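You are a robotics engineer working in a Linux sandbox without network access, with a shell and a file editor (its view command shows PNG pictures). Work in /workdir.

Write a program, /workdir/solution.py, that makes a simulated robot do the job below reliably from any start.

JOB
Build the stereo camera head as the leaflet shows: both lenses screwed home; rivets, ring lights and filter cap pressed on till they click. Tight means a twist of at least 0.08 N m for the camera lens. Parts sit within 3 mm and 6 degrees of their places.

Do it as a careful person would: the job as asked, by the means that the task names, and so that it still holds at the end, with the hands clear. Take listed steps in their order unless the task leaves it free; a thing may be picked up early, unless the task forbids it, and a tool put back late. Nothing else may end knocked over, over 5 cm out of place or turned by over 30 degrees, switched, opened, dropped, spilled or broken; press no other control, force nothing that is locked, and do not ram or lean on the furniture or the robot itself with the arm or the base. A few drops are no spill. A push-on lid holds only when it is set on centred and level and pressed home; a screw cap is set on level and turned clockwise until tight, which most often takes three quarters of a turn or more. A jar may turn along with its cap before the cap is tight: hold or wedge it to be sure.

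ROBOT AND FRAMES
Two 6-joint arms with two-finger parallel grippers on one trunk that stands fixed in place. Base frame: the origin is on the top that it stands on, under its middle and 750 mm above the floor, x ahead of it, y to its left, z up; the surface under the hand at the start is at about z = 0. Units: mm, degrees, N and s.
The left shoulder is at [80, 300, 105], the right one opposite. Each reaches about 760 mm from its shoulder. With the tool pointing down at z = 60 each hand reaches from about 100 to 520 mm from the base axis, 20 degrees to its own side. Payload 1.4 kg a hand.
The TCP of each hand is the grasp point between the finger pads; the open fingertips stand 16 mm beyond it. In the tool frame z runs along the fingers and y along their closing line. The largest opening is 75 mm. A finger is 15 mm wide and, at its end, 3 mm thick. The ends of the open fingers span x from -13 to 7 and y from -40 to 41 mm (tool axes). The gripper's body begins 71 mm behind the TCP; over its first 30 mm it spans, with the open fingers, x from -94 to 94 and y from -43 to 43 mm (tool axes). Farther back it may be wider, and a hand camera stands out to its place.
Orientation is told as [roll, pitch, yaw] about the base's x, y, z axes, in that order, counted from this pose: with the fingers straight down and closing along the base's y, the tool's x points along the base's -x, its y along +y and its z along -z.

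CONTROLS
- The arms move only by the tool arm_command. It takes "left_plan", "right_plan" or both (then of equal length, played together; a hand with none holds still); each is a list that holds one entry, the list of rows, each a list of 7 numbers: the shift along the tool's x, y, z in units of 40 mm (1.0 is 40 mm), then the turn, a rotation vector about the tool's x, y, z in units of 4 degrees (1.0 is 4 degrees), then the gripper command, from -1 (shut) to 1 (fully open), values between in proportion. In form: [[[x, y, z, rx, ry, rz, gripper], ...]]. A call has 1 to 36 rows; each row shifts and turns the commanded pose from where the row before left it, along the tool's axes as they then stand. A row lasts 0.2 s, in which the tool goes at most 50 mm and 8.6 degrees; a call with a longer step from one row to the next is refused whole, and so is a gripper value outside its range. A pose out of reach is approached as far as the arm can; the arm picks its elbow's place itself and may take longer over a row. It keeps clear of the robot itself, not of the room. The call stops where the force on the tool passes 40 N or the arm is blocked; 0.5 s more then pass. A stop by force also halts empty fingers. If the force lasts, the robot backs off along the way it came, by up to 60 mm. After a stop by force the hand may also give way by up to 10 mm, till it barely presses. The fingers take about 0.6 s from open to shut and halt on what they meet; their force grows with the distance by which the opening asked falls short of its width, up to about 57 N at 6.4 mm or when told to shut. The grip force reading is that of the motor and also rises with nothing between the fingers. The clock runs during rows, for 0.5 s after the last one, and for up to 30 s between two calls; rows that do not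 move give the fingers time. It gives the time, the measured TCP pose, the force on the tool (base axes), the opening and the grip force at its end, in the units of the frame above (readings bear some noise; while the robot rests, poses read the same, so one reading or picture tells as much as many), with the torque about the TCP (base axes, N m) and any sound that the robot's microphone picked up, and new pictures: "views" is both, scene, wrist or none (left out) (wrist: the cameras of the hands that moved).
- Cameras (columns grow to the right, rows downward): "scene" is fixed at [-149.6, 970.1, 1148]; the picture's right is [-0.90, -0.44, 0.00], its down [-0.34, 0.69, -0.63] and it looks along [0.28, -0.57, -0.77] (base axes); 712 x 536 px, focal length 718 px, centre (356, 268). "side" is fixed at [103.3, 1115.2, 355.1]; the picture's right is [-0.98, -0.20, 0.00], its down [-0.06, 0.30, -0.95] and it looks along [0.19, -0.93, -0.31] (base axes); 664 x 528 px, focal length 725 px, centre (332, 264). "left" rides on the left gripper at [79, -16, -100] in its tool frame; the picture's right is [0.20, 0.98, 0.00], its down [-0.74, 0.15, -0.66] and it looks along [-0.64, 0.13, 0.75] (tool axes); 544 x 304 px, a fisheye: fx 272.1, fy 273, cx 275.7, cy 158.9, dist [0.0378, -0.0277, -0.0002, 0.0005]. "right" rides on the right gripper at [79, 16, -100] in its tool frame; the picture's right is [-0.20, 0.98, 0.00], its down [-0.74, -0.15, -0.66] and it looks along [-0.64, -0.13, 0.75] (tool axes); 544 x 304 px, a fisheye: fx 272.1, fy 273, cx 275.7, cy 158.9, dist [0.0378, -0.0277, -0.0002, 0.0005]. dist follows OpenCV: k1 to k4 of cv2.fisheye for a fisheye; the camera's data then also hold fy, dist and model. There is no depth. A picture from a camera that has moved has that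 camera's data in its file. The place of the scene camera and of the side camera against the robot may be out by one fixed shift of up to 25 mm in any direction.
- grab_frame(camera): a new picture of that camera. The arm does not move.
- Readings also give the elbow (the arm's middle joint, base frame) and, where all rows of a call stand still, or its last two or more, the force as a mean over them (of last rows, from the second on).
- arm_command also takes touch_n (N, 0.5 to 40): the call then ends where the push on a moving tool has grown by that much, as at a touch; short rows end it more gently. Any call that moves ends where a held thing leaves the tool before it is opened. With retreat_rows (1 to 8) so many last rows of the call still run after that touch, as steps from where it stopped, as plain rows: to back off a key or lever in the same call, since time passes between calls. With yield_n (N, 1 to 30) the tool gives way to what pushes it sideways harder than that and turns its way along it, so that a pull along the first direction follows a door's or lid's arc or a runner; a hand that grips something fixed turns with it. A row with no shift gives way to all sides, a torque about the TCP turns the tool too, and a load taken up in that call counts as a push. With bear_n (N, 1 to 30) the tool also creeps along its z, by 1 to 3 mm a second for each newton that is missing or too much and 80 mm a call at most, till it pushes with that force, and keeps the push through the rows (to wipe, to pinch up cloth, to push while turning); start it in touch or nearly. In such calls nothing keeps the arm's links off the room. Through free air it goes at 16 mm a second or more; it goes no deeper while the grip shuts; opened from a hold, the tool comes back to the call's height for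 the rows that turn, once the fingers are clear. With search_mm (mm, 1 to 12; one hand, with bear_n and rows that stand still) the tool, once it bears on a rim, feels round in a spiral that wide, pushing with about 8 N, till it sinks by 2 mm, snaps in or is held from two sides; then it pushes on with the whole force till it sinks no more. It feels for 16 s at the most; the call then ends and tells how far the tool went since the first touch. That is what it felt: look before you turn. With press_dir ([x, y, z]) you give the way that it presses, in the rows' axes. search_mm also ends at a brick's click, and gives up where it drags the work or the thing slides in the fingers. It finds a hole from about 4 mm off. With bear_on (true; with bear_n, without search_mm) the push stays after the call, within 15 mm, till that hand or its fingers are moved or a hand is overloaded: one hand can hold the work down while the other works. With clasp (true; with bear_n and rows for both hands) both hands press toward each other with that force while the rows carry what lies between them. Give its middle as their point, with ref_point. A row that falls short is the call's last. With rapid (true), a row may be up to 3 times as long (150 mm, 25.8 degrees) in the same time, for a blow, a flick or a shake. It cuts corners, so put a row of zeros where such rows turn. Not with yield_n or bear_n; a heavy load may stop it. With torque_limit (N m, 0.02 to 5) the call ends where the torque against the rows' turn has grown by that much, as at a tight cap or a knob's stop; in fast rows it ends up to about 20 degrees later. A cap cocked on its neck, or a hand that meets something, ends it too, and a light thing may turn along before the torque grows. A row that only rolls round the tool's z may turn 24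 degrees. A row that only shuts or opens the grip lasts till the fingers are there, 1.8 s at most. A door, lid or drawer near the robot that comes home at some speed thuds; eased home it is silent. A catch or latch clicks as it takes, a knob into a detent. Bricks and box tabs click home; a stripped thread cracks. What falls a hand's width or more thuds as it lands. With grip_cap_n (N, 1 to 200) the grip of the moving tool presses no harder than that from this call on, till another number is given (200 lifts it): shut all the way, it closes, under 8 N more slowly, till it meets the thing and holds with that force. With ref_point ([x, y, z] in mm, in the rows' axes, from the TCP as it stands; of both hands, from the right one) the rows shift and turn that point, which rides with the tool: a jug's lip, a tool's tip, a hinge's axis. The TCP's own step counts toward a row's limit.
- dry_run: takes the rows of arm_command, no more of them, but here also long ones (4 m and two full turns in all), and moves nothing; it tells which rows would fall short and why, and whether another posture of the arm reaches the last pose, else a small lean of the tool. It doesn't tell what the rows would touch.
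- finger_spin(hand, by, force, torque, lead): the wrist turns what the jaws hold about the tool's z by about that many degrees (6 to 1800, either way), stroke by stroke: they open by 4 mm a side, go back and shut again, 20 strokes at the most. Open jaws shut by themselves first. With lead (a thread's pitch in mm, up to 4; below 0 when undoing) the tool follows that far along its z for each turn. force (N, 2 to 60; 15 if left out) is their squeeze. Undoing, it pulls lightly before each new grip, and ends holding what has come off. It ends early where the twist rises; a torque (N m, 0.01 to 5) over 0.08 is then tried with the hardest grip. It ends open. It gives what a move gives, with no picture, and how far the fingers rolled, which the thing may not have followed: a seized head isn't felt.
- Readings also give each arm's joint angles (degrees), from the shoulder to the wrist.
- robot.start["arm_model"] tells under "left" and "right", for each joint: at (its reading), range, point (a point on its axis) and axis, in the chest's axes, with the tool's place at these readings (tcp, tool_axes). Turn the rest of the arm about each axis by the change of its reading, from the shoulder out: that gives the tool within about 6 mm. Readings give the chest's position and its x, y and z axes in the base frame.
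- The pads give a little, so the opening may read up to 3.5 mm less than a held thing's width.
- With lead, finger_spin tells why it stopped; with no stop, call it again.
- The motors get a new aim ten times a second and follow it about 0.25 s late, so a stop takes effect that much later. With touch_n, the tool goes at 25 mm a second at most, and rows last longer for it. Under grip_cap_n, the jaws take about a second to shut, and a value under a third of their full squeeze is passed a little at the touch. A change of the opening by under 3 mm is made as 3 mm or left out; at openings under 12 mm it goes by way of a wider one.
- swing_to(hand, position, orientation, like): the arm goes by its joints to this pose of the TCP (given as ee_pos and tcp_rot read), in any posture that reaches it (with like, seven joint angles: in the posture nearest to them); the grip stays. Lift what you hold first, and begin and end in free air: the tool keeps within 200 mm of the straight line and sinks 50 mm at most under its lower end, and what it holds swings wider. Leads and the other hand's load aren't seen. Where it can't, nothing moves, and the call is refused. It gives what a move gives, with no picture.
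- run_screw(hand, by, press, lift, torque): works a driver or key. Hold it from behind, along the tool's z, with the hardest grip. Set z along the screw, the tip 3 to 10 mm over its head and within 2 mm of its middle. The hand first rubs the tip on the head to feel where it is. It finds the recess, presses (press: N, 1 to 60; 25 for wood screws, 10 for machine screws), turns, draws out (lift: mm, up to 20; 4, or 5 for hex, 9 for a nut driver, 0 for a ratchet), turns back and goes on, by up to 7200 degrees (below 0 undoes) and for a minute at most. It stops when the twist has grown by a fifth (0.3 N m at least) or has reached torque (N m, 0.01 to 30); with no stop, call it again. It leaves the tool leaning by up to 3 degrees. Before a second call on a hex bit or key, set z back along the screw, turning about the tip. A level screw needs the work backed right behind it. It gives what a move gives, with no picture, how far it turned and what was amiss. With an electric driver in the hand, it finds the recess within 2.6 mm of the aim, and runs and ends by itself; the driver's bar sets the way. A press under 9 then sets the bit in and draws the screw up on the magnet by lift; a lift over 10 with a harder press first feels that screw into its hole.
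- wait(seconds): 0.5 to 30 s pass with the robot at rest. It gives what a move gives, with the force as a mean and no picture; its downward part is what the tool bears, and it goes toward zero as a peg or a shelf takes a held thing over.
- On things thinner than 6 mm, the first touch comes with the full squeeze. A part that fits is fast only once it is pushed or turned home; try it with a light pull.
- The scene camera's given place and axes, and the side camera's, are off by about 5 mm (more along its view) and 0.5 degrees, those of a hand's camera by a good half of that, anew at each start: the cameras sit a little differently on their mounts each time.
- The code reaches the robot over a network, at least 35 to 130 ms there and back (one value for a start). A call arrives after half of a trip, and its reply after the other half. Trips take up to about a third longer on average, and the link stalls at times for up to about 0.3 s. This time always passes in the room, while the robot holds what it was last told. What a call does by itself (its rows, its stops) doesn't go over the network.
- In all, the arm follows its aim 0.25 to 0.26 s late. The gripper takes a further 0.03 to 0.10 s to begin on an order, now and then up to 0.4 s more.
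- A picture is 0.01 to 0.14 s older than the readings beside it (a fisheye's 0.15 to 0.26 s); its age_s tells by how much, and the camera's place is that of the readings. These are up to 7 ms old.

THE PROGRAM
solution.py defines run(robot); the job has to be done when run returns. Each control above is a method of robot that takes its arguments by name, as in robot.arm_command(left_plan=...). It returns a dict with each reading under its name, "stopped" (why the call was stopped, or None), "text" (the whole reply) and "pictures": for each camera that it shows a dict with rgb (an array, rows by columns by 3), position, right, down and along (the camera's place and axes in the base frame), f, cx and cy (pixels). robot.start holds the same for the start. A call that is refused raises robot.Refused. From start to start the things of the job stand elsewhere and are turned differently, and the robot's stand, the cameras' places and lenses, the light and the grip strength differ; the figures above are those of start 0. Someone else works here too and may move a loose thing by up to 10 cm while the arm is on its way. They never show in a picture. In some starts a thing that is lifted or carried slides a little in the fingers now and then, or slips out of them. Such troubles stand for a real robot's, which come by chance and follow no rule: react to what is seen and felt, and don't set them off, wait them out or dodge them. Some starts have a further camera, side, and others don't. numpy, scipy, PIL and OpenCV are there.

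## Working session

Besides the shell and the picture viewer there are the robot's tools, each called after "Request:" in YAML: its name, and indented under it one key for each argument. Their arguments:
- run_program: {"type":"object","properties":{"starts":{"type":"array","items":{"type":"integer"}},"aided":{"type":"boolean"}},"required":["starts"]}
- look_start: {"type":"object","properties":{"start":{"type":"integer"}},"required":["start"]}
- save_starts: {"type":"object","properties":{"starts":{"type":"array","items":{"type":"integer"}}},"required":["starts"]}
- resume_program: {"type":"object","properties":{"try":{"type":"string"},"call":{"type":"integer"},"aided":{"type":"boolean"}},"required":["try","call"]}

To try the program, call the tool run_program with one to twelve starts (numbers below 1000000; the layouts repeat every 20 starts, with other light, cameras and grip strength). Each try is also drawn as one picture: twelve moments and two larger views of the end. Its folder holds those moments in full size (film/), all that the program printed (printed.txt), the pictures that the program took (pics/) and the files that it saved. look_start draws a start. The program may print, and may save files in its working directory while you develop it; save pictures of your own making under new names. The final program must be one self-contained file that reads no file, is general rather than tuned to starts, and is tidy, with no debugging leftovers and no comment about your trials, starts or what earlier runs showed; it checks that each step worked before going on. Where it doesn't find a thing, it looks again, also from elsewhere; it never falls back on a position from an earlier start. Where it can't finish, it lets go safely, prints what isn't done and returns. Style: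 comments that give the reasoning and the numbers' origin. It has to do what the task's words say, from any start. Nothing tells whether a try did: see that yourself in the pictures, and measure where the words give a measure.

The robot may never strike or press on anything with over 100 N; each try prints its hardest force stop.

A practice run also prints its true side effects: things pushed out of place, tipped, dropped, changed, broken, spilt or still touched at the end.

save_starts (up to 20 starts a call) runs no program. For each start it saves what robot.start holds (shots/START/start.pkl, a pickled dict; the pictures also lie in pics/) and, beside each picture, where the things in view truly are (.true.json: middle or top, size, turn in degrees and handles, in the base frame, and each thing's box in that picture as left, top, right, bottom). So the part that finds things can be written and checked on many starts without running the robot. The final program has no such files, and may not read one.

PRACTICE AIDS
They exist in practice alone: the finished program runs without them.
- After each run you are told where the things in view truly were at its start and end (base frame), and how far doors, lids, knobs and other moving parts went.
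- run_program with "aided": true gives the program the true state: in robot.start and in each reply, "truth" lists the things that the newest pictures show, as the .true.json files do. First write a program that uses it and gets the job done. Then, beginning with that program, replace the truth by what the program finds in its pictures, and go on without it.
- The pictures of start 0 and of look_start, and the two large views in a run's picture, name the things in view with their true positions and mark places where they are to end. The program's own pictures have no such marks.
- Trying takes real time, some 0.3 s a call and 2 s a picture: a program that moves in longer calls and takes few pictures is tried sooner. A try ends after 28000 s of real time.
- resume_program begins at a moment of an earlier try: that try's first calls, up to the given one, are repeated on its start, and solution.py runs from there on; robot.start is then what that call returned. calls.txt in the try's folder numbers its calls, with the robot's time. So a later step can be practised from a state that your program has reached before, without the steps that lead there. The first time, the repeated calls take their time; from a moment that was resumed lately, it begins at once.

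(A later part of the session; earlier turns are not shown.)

Request:
run_program:
  starts: [4,13,10]
  aided: true

```text
start 4: the program ran to its end; ended at 188 s after 111 calls; force stops 1, the hardest at 45 N; side effects: head base is still touched; picture: runs/010_start4/film.png
truly, at the start (base frame, mm): camera housing middle [261.0, 246.0, 21.0], turned 173.0 degrees; dot projector middle [235.0, 589.0, 25.0], turned -87.0 degrees; face plate middle [390.0, 528.0, 28.0], turned -87.0 degrees; sensor board middle [298.0, 569.0, 18.0], turned -87.0 degrees; lens mount middle [238.0, 525.0, 17.0], turned -87.0 degrees; sensor board middle [302.0, 479.0, 18.0], turned -87.0 degrees; lens mount middle [241.0, 460.0, 17.0], turned -87.0 degrees; push rivet middle [261.0, -116.0, 21.0], turned -90.0 degrees; push rivet middle [261.0, -166.0, 21.0], turned -90.0 degrees; push rivet middle [262.0, -216.0, 21.0], turned -90.0 degrees; push rivet middle [262.0, -266.0, 21.0], turned -90.0 degrees; camera lens middle [343.0, -131.0, 22.0], turned -90.0 degrees; camera lens middle [343.0, -197.0, 22.0], turned -90.0 degrees; ring light middle [409.0, -142.0, 10.0], turned -90.0 degrees; ring light middle [410.0, -238.0, 10.0], turned -90.0 degrees; filter cap middle [344.0, -259.0, 12.0], turned -90.0 degrees
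truly, at the end (base frame, mm): camera housing middle [235.0, 505.0, 49.0], turned -88.0 degrees; dot projector middle [234.0, 618.0, 19.0], turned -87.0 degrees; face plate middle [390.0, 528.0, 28.0], turned -87.0 degrees; sensor board middle [237.0, 454.0, 56.0], turned -87.0 degrees; lens mount middle [243.0, 527.0, 17.0], turned -91.0 degrees; sensor board middle [234.0, 554.0, 55.0], turned -88.0 degrees; lens mount middle [241.0, 460.0, 17.0], turned -87.0 degrees; push rivet middle [261.0, -116.0, 21.0], turned -90.0 degrees; push rivet middle [261.0, -166.0, 21.0], turned -90.0 degrees; push rivet middle [262.0, -216.0, 21.0], turned -90.0 degrees; push rivet middle [262.0, -266.0, 21.0], turned -90.0 degrees; camera lens middle [343.0, -131.0, 22.0], turned -90.0 degrees; camera lens middle [343.0, -197.0, 22.0], turned -90.0 degrees; ring light middle [409.0, -142.0, 10.0], turned -90.0 degrees; ring light middle [410.0, -238.0, 10.0], turned -90.0 degrees; filter cap middle [344.0, -259.0, 12.0], turned -90.0 degrees

start 13: the program ran to its end; ended at 250 s after 153 calls; force stops 0; side effects: none; picture: runs/010_start13/film.png
truly, at the start (base frame, mm): camera housing middle [306.0, 136.0, 21.0], turned 133.0 degrees; dot projector middle [244.0, 588.0, 25.0], turned -89.0 degrees; face plate middle [397.0, 522.0, 28.0], turned -89.0 degrees; sensor board middle [306.0, 566.0, 18.0], turned -89.0 degrees; lens mount middle [245.0, 524.0, 17.0], turned -89.0 degrees; sensor board middle [308.0, 476.0, 18.0], turned -89.0 degrees; lens mount middle [246.0, 458.0, 17.0], turned -89.0 degrees; push rivet middle [266.0, -169.0, 21.0], turned -91.0 degrees; push rivet middle [265.0, -219.0, 21.0], turned -91.0 degrees; push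 rivet middle [264.0, -269.0, 21.0], turned -91.0 degrees; push rivet middle [264.0, -319.0, 21.0], turned -91.0 degrees; camera lens middle [348.0, -186.0, 22.0], turned -91.0 degrees; camera lens middle [347.0, -252.0, 22.0], turned -91.0 degrees; ring light middle [413.0, -198.0, 10.0], turned -91.0 degrees; ring light middle [412.0, -294.0, 10.0], turned -91.0 degrees; filter cap middle [346.0, -314.0, 12.0], turned -91.0 degrees
truly, at the end (base frame, mm): camera housing middle [214.0, 55.0, 21.0], turned 179.0 degrees; dot projector middle [215.0, 55.0, 39.0], turned 89.0 degrees; face plate middle [397.0, 522.0, 28.0], turned -89.0 degrees; sensor board middle [164.0, 56.0, 29.0], turned 179.0 degrees; lens mount middle [163.0, 31.0, 36.0], turned 179.0 degrees; sensor board middle [265.0, 55.0, 28.0], turned 179.0 degrees; lens mount middle [265.0, 54.0, 42.0], turned 179.0 degrees; push rivet middle [266.0, -169.0, 21.0], turned -91.0 degrees; push rivet middle [265.0, -219.0, 21.0], turned -91.0 degrees; push rivet middle [264.0, -269.0, 21.0], turned -91.0 degrees; push rivet middle [264.0, -319.0, 21.0], turned -91.0 degrees; camera lens middle [348.0, -186.0, 22.0], turned -91.0 degrees; camera lens middle [347.0, -252.0, 22.0], turned -91.0 degrees; ring light middle [413.0, -198.0, 10.0], turned -91.0 degrees; ring light middle [412.0, -294.0, 10.0], turned -91.0 degrees; filter cap middle [346.0, -314.0, 12.0], turned -91.0 degrees

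start 10: the program ran to its end; ended at 308 s after 182 calls; force stops 0; side effects: none; picture: runs/010_start10/film.png
truly, at the start (base frame, mm): camera housing middle [267.0, 105.0, 21.0], turned -31.0 degrees; dot projector middle [235.0, 503.0, 25.0], turned -83.0 degrees; face plate middle [395.0, 454.0, 28.0], turned -83.0 degrees; sensor board middle [300.0, 488.0, 18.0], turned -83.0 degrees; lens mount middle [243.0, 440.0, 17.0], turned -83.0 degrees; sensor board middle [311.0, 399.0, 18.0], turned -83.0 degrees; lens mount middle [251.0, 374.0, 17.0], turned -83.0 degrees; push rivet middle [260.0, -182.0, 21.0], turned -90.0 degrees; push rivet middle [260.0, -232.0, 21.0], turned -90.0 degrees; push rivet middle [260.0, -282.0, 21.0], turned -90.0 degrees; push rivet middle [260.0, -332.0, 21.0], turned -90.0 degrees; camera lens middle [342.0, -197.0, 22.0], turned -90.0 degrees; camera lens middle [342.0, -263.0, 22.0], turned -90.0 degrees; ring light middle [408.0, -209.0, 10.0], turned -90.0 degrees; ring light middle [408.0, -305.0, 10.0], turned -90.0 degrees; filter cap middle [342.0, -325.0, 12.0], turned -90.0 degrees
truly, at the end (base frame, mm): camera housing middle [306.0, 177.0, 21.0], turned -31.0 degrees; dot projector middle [217.0, 68.0, 21.0], turned 88.0 degrees; face plate middle [395.0, 454.0, 28.0], turned -83.0 degrees; sensor board middle [275.0, 62.0, 2.0], turned 180.0 degrees; lens mount middle [267.0, 63.0, 16.0], turned 177.0 degrees; sensor board middle [166.0, 66.0, 2.0], turned -178.0 degrees; lens mount middle [166.0, 68.0, 16.0], turned 179.0 degrees; push rivet middle [260.0, -182.0, 21.0], turned -90.0 degrees; push rivet middle [260.0, -232.0, 21.0], turned -90.0 degrees; push rivet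 middle [260.0, -282.0, 21.0], turned -90.0 degrees; push rivet middle [260.0, -332.0, 21.0], turned -90.0 degrees; camera lens middle [342.0, -197.0, 22.0], turned -90.0 degrees; camera lens middle [342.0, -263.0, 22.0], turned -90.0 degrees; ring light middle [408.0, -209.0, 10.0], turned -90.0 degrees; ring light middle [408.0, -305.0, 10.0], turned -90.0 degrees; filter cap middle [342.0, -325.0, 12.0], turned -90.0 degrees
```

```bash
cd /workdir; head -150 runs/010_start4/log.txt | cut -c1-260
```

```text
   3     4 mount 0.83 [ 5.16  2.86  1.6  -0.03  0.14 -0.01]
   6     7 mount 0.77 [ 3.5   1.53 -5.57 -0.15  0.5   0.11]
   8     9    housing blur 31.7 share 0.65 n 444 [-10.89  15.48   0.6    3.27   4.54  -1.18]
   8     9 errors [ 0.21 -2.92  1.16 -3.26 -1.97  0.64  2.54 -0.26  0.01 -0.1  -0.03 -0.11  0.01]
  10    13    housing blur 2.8 share 0.78 n 549 [ 2.76  5.68 -0.39  1.21  0.93  0.03]
  10    13 errors [ 0.37 -2.34  0.53 -4.03 -2.34  0.7   1.84 -1.63 -1.2   0.19 -0.4  -0.15  0.01]
  12    20    housing blur 2.9 share 0.78 n 556 [ 1.05 -3.73 -0.08 -0.45  0.73  0.37]
  12    20 errors [ 0.19 -2.13  0.22 -4.24 -2.16  0.09  2.01 -0.9   1.05  0.21  0.2  -0.26 -0.16]
  14    23    housing blur 2.0 share 0.78 n 462 [ 1.91 -2.26  0.65 -0.11  0.54 -0.37]
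  16    25    housing blur 1.8 share 0.78 n 441 [ 1.04 -0.21 -0.15 -0.01  0.32 -0.07]
  18    28    housing blur 1.6 share 0.78 n 428 [ 0.59 -0.05  0.53 -0.17  0.19  0.2 ]
  18    28 at grasp [-0.04 -0.27 -0.91 -0.13  0.03 -0.04]
  19    29 gripped 2.80 50.40
  21    30    housing blur 7.0 share 0.78 n 396 [ 0.02  0.17 -0.02 -0.08  0.05 -0.07]
  21    30 in hand [-0.06  0.06 -1.81  0.18 -0.14  0.33] [-1.06, 0.23, -9.61]
  23    35    housing blur 0.6 share 0.78 n 396 [-0.25 -0.07  0.11 -0.11  0.52  0.  ]
  27    40    housing blur 9.2 share 0.79 n 420 [ 1.11 15.34  1.91 -0.73  0.47  0.1 ]
  27    40 housing [-0.8  10.09  0.21 -0.5   0.31 -0.62]
  27    40 STATE housing
  29    46    sensor board blur 8.0 share 0.21 n 95 [-18.82   7.26  -3.21  -0.5   -1.56   1.13]
  29    46    dot projector blur 10.2 share 0.75 n 8 [-8.52 -9.28  0.38 -0.09  0.13 -0.88]
  29    46    face plate blur 6.5 share 0.39 n 273 [ 16.99 -11.91   7.54   4.03   3.2   -6.06]
  29    46    lens mount blur 8.5 share 0.69 n 11 [ 1.09 -4.65  0.23 -0.06 -0.05 -3.12]
  29    46    sensor board blur 6.7 share 0.35 n 104 [17.91 -7.7   0.32 -0.42  6.87 -6.8 ]
  31    47    sensor board blur 8.4 share 0.22 n 104 [-14.78  11.24  -4.34   0.85   1.61  -1.75]
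  31    47    dot projector blur 2.9 share 0.33 n 39 [-0.33 -0.58 -0.24  0.04  0.26 -1.4 ]
  31    47    face plate blur 6.9 share 0.42 n 180 [17.21 -9.25  7.01  3.41  1.87 -3.84]
  31    47    lens mount blur 2.5 share 0.34 n 43 [ 0.86 -0.49 -0.87  0.03 -0.05  0.02]
  31    47    sensor board blur 7.6 share 0.55 n 103 [25.14 -5.36  4.81  2.56 -0.7  -1.23]
  35    56    sensor board blur 8.9 share 0.25 n 93 [10.9  -4.14  3.74  0.64  0.24 -2.42]
  35    56    dot projector blur 3.9 share 0.26 n 41 [-0.97  1.72  0.25 -0.05 -0.19 -0.8 ]
  35    56    face plate blur 7.2 share 0.87 n 136 [25.13 -6.89  1.91  0.89  0.68 -2.22]
  35    56    lens mount blur 3.2 share 0.37 n 36 [-1.34 -0.23 -0.39  0.04 -0.15 -1.27]
  35    56    sensor board blur 1.5 share 0.79 n 103 [ 2.69 -0.7  -0.96 -1.26  1.32 -0.65]
  35    56 at grasp [-2.52 -5.66  0.71  0.58 -0.32  1.04]
  36    58 gripped 42.80 50.30
  38    59    sensor board blur 8.8 share 0.42 n 74 [19.26  3.19  3.62  0.92  2.51 -5.41]
  38    59 in hand [-5.27 -3.04  0.64 -0.32  0.48  1.05]
  40    66    housing blur 2.9 share 0.68 n 592 [ 3.7  -1.15  1.71  0.13 -0.36  0.09]
  40    66    sensor board blur 8.8 share 0.73 n 75 [  1.99 -21.07   4.47   1.56  -0.54  -5.89]
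  44    74    housing blur 1.7 share 0.65 n 470 [ 0.84  0.63 -0.06  0.15 -0.03  0.16]
  44    74    sensor board blur 0.6 share 0.76 n 74 [ 0.11 -0.29 -0.06 -0.67  0.02 -0.19]
  44    74 hover [-0.44  0.25] [-0.33 -0.06  1.83 -0.55  0.12 -0.39]
  48    82    housing blur 1.2 share 0.65 n 467 [0.12 0.05 0.02 0.09 0.05 0.07]
  48    82    sensor board blur 0.5 share 0.75 n 74 [ 0.06 -0.1   0.01 -0.34  0.   -0.15]
  48    82 hover [0.4  0.05] [ 0.56 -0.34  1.53 -0.11 -0.29 -0.38]
  50    84    housing blur 1.7 share 0.64 n 455 [-0.04 -0.04  0.39  0.03 -0.01  0.07]
  50    84    sensor board blur 1.0 share 0.75 n 65 [ 0.15 -0.33 -0.19 -0.55  0.05 -0.01]
  50    84 dipped [-0.03  0.94  0.38 -0.32 -0.25  0.09] [-0.36  1.12 -4.33  0.27  0.38 -0.31] [-0.19, -0.28, 0.2]
  52    86    housing blur 2.2 share 0.63 n 446 [ 0.52 -0.13  0.21  0.09  0.01 -0.09]
  52    86    sensor board blur 1.0 share 0.67 n 64 [ 0.09 -0.01  0.   -0.04  0.55 -0.21]
  52    86 lowered [-0.26  0.53  3.14 -0.16  0.57 -0.03] [0.04, -0.97, 6.36] None
  55    89    housing blur 1.4 share 0.64 n 518 [-1.05  0.73  0.07  0.17 -0.03 -0.03]
  55    89    sensor board blur 1.5 share 0.82 n 92 [-0.45 -0.1   0.93 -0.47  0.09  0.7 ]
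  55    89 PLACED sensor board [ 0.36  0.41  0.41  0.28 -0.03  0.65]
  57    95    sensor board blur 2.7 share 0.83 n 94 [ 3.42  0.54 -0.48 -0.3   0.66 -0.2 ]
  57    95    face plate blur 1.1 share 0.81 n 224 [-0.02  0.74  0.11 -0.15  0.02  0.08]
  57    95    lens mount blur 2.0 share 0.47 n 10 [-3.87 -0.19  0.78 -0.    0.06 -0.18]
  59    96    sensor board blur 1.7 share 0.81 n 94 [ 1.5  -1.29 -0.32 -0.22  0.19 -0.29]
  59    96    face plate blur 0.8 share 0.82 n 159 [ 0.14 -0.18  0.39  0.02 -0.1  -0.21]
  59    96    lens mount blur 2.0 share 0.39 n 24 [-0.3  -0.07 -0.01  0.   -0.01 -0.55]
  63   104    sensor board blur 1.6 share 0.81 n 94 [-0.35  0.46 -0.   -0.32  0.24  0.12]
  63   104    face plate blur 0.7 share 0.80 n 128 [-0.51  0.37  0.19 -0.19  0.01  0.22]
  63   104    lens mount blur 2.3 share 0.48 n 27 [-0.43  0.11  0.24 -0.01  0.03 -0.14]
  63   104 at grasp [ 1.31  1.05  0.51  0.34  0.22 -0.14]
  64   106 gripped 43.00 50.20
  66   108    sensor board blur 2.2 share 0.75 n 80 [ 0.33 -1.1  -0.03 -0.76  0.05  0.52]
  66   108 in hand [ 0.31  0.26 -0.14  0.56  0.31 -0.29]
  68   114    housing blur 2.6 share 0.73 n 583 [ 0.14  0.9   1.14  0.32 -0.41  0.08]
  68   114    sensor board blur 0.5 share 0.79 n 80 [-0.13 -0.    0.22 -0.12  0.56 -0.33]
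  68   114    sensor board blur 0.7 share 0.70 n 92 [-0.36  0.24  0.37  0.74  0.15 -0.24]
  72   122    housing blur 1.5 share 0.71 n 532 [ 0.28  0.16  0.25  0.14 -0.31  0.1 ]
  72   122    sensor board blur 0.4 share 0.78 n 80 [-0.07  0.04  0.13  0.1   0.27 -0.14]
  72   122    sensor board blur 0.6 share 0.74 n 92 [-0.08  0.17  0.19  0.14  0.02  0.18]
  72   122 hover [-0.3   0.14] [-0.03 -0.24  2.71 -0.08  0.16 -0.3 ]
  74   124    housing blur 2.0 share 0.69 n 555 [-0.36  0.01  0.49  0.1  -0.04  0.12]
  74   124    sensor board blur 1.1 share 0.79 n 70 [ 0.01 -0.02  0.    0.09  0.27 -0.05]
  74   124    sensor board blur 0.5 share 0.74 n 92 [0.01 0.09 0.17 0.09 0.06 0.09]
  74   124 dipped [ 0.18  1.38  0.13 -0.33  0.38  0.46] [-0.35  0.49 -5.13  1.16  0.67 -0.14] [0.08, 0.35, 0.57]
  76   126    housing blur 2.4 share 0.69 n 549 [ 0.26  0.22 -0.25  0.   -0.13  0.09]
  76   126    sensor board blur 1.1 share 0.74 n 72 [-0.05  0.06  0.12  0.1   0.06 -0.19]
  76   126    sensor board blur 0.5 share 0.77 n 92 [ 0.09  0.03  0.14 -0.01  0.03  0.06]
  76   126 lowered [-0.35 -0.52  6.73 -0.31 -0.54  0.14] [0.22, -1.21, 5.7] None
  79   129    housing blur 1.5 share 0.70 n 590 [-0.27  0.68  0.4   0.18 -0.   -0.04]
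  79   129    sensor board blur 0.5 share 0.75 n 92 [-0.02  0.05  0.07  0.12  0.06  0.03]
  79   129    sensor board blur 1.7 share 0.81 n 85 [-0.35 -0.66  0.92  0.01 -0.05 -0.01]
  79   129 PLACED sensor board [ 0.29  0.8   0.47 -0.01 -0.    0.01]
  79   129 STATE board
  81   135    lens mount blur 2.4 share 0.23 n 111 [ 0.12 -1.44  0.27 -0.15 -0.01  0.25]
  81   135    dot projector blur 2.6 share 0.28 n 79 [ 7.24  1.88  4.01  0.46 -0.21 -0.87]
  81   135    lens mount blur 6.6 share 0.86 n 110 [22.51 -2.29  0.21  0.26  0.16 -1.05]
  83   136    lens mount blur 2.7 share 0.21 n 109 [ 3.38 -1.81  2.04  0.16  0.06 -0.75]
  83   136    dot projector blur 2.9 share 0.21 n 79 [-2.39  3.2   0.88  0.14  0.05 -0.49]
  83   136    lens mount blur 1.7 share 0.84 n 88 [ 1.93 -0.91  0.26  0.31  0.2  -0.16]
  87   144    lens mount blur 2.7 share 0.24 n 109 [ 2.89 -1.85  0.53 -0.04  0.05  0.41]
  87   144    dot projector blur 2.8 share 0.25 n 77 [-3.17  1.69 -1.02 -0.2  -0.2   0.54]
  87   144    lens mount blur 1.3 share 0.84 n 86 [ 0.33 -0.05 -0.61  0.22  0.23 -0.14]
  87   144 at grasp [-1.99  1.17  9.59  0.54  0.65 -0.04]
  88   146 gripped 0.00 38.70
  90   148    lens mount blur 3.4 share 0.31 n 97 [-0.27 -1.04 -1.27  0.11 -1.76  0.53]
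  90   148 in hand [ 1.    0.38  9.51  0.63  0.15 -0.41]
  92   154    housing blur 2.4 share 0.73 n 600 [ 1.5  -1.11  0.51  0.01 -0.09  0.01]
  92   154    lens mount blur 3.4 share 0.30 n 111 [ 1.31  6.94 -2.5  -4.45  2.6   0.15]
  92   154    sensor board blur 0.5 share 0.78 n 35 [ 0.24  0.14  0.27  0.08 -0.02  0.04]
  92   154    sensor board blur 0.6 share 0.74 n 93 [ 0.04  0.1   0.47 -0.03 -0.29  0.13]
  96   162    housing blur 1.3 share 0.73 n 588 [ 0.15 -0.31 -0.04  0.   -0.07 -0.08]
  96   162    lens mount blur 3.4 share 0.30 n 99 [ 1.17  6.2  -1.67  0.17 -1.38  1.14]
  96   162    sensor board blur 0.5 share 0.78 n 28 [ 0.08  0.08  0.02  0.04  0.01 -0.03]
  96   162    sensor board blur 0.5 share 0.74 n 91 [ 0.    0.03  0.28 -0.06 -0.21  0.13]
  96   162 hover [-1.52 -0.54] [-1.42 -0.83  1.17  0.    0.11 -0.18]
  99   167    housing blur 1.1 share 0.72 n 588 [ 0.12 -0.28  0.04 -0.   -0.05  0.05]
  99   167    lens mount blur 3.4 share 0.30 n 102 [-0.47  9.25 -1.45 -3.45  0.18  0.68]
  99   167    sensor board blur 0.5 share 0.77 n 35 [ 0.06  0.01 -0.    0.04  0.03 -0.03]
  99   167    sensor board blur 0.4 share 0.77 n 91 [-0.01  0.05  0.16  0.07 -0.1   0.08]
  99   167 hover [ 0.08 -0.08] [ 0.19 -0.41  1.25  0.11  0.2  -0.1 ]
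 101   169    housing blur 1.7 share 0.72 n 587 [-0.15 -0.19 -0.    0.03  0.02 -0.08]
 101   169    lens mount blur 3.6 share 0.36 n 100 [-0.83  5.31 -1.8  -6.89  0.82  0.48]
 101   169    sensor board blur 0.5 share 0.81 n 34 [ 0.    0.07  0.01  0.04  0.   -0.08]
 101   169    sensor board blur 0.4 share 0.74 n 91 [-0.05  0.08  0.17  0.03 -0.07  0.04]
 101   169 dipped [ 0.1   1.    0.23 -0.24  0.2   0.24] [ 0.03  0.87 -3.88  1.09  0.32  0.12] [0.26, 0.1, 0.65]
 103   171    housing blur 2.2 share 0.69 n 602 [ 0.13 -0.11  0.26 -0.07  0.06  0.07]
 103   171    lens mount blur 3.9 share 0.45 n 96 [-1.44  4.01 -2.95  0.48 -0.64  0.73]
 103   171    sensor board blur 0.4 share 0.73 n 91 [-0.    0.14  0.15 -0.07 -0.03  0.01]
 103   171 lowered [-1.03  3.94 -4.42  0.52 -0.7   0.63] [0.42, -0.5, 0.12] None
 106   179    housing blur 1.4 share 0.43 n 602 [-0.24 -4.25  4.35 -0.04 -0.04  0.4 ]
 106   179    sensor board blur 1.5 share 0.32 n 31 [-0.66 -2.45  0.97 -0.04  0.05  0.16]
 106   179    lens mount blur 2.4 share 0.36 n 80 [-4.8   0.01 -0.19  0.01 -0.22  1.31]
 106   179    sensor board blur 1.3 share 0.53 n 102 [-0.66 -5.54  3.53 -0.26 -0.84 -0.69]
 106   179 PLACED lens mount [ 0.  0. -0.  0.  0.  0.]
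 108   185    lens mount blur 2.5 share 0.28 n 111 [ 1.54  1.51  0.8   0.11 -0.05 -0.19]
 110   187    lens mount blur 2.5 share 0.29 n 111 [-1.34  0.42  1.04 -0.11  0.17  0.17]
 111   188   !! arm_command stopped in row 3 (left hand): the force on the tool passed its limit at 45 N (the readings are from after the stop); the commanded pose is now the measured one stops so far: 1, the hardest at 45 N|stopped in row 3 (left hand): the f
 111   188 Traceback (most recent call last):
  File "solution.py", line 1105, in run
    job.install(L,t,flat(x,0,z),entry,0.45,easy(job,L,t))
    ~~~~~~~~~~~^^^^^^^^^^^^^^^^^^^^^^^^^^^^^^^^^^^^^^^^^^
  File "solution.py", line 1018, in install
    self.pick(arm, part, grasp)
    ~~~~~~~~~^^^^^^^^^^^^^^^^^^
  File "solution.py", line 962, in pick
    arm.settle(thing.pose @ grasp, (0, 0, 12), 0.8, 3)
    ~~~~~~~~~~^^^^^^^^^^^^^^^^^^^^^^^^^^^^^^^^^^^^^^^^
  File "solution.py", line 882, in settle
    self.play(self.line(self.place(q + back)) + [q + back * (1 - k / 6) ** 2 for k in range(7)])
    ~~~~~~~~~^^^^^^^^^^^^^^^^^^^^^^^^^^^^^^^^^^^^^^^^^^^^^^^^^^^^^^^^^^^^^^^^^^^^^^^^^^^^^^^^^^^
  File "solution.py", line 802, in play
    raise Setback(f"the {self.side} arm was stopped: {self.reply['stopped']}")
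<run_path>.Setback: the left arm was stopped: stopped in row 3 (left hand): the force on the tool passed its limit at 45 N (the readings are from after the stop); the commanded pose is now the measured one
```

```bash
cd /workdir; ls; wc -l src/*.py dev/*.py
```

```text
__pycache__
build.sh
dev
exp1.py
exp2.py
exp3.py
exp4.py
exp5.py
exp6.py
explib.py
explib2.py
kin.py
mont.py
pics
runs
shots
solution.py
src
start0
tmp
   78 src/a_geom.py
  197 src/b_shape.py
  207 src/c_view.py
   68 src/d_parts.py
   84 src/e_belief.py
  255 src/f_arm.py
  140 src/h_job.py
    3 dev/c1.py
   10 dev/c2.py
    9 dev/c3.py
   11 dev/c4.py
   12 dev/c5.py
   11 dev/c6.py
   86 dev/common.py
   23 dev/f1.py
   10 dev/f2.py
   44 dev/f3.py
   40 dev/hooks.py
   17 dev/k1.py
   18 dev/k2.py
   21 dev/m1.py
   17 dev/m2.py
   33 dev/m3.py
   20 dev/m4.py
   41 dev/x1.py
 1455 total
```

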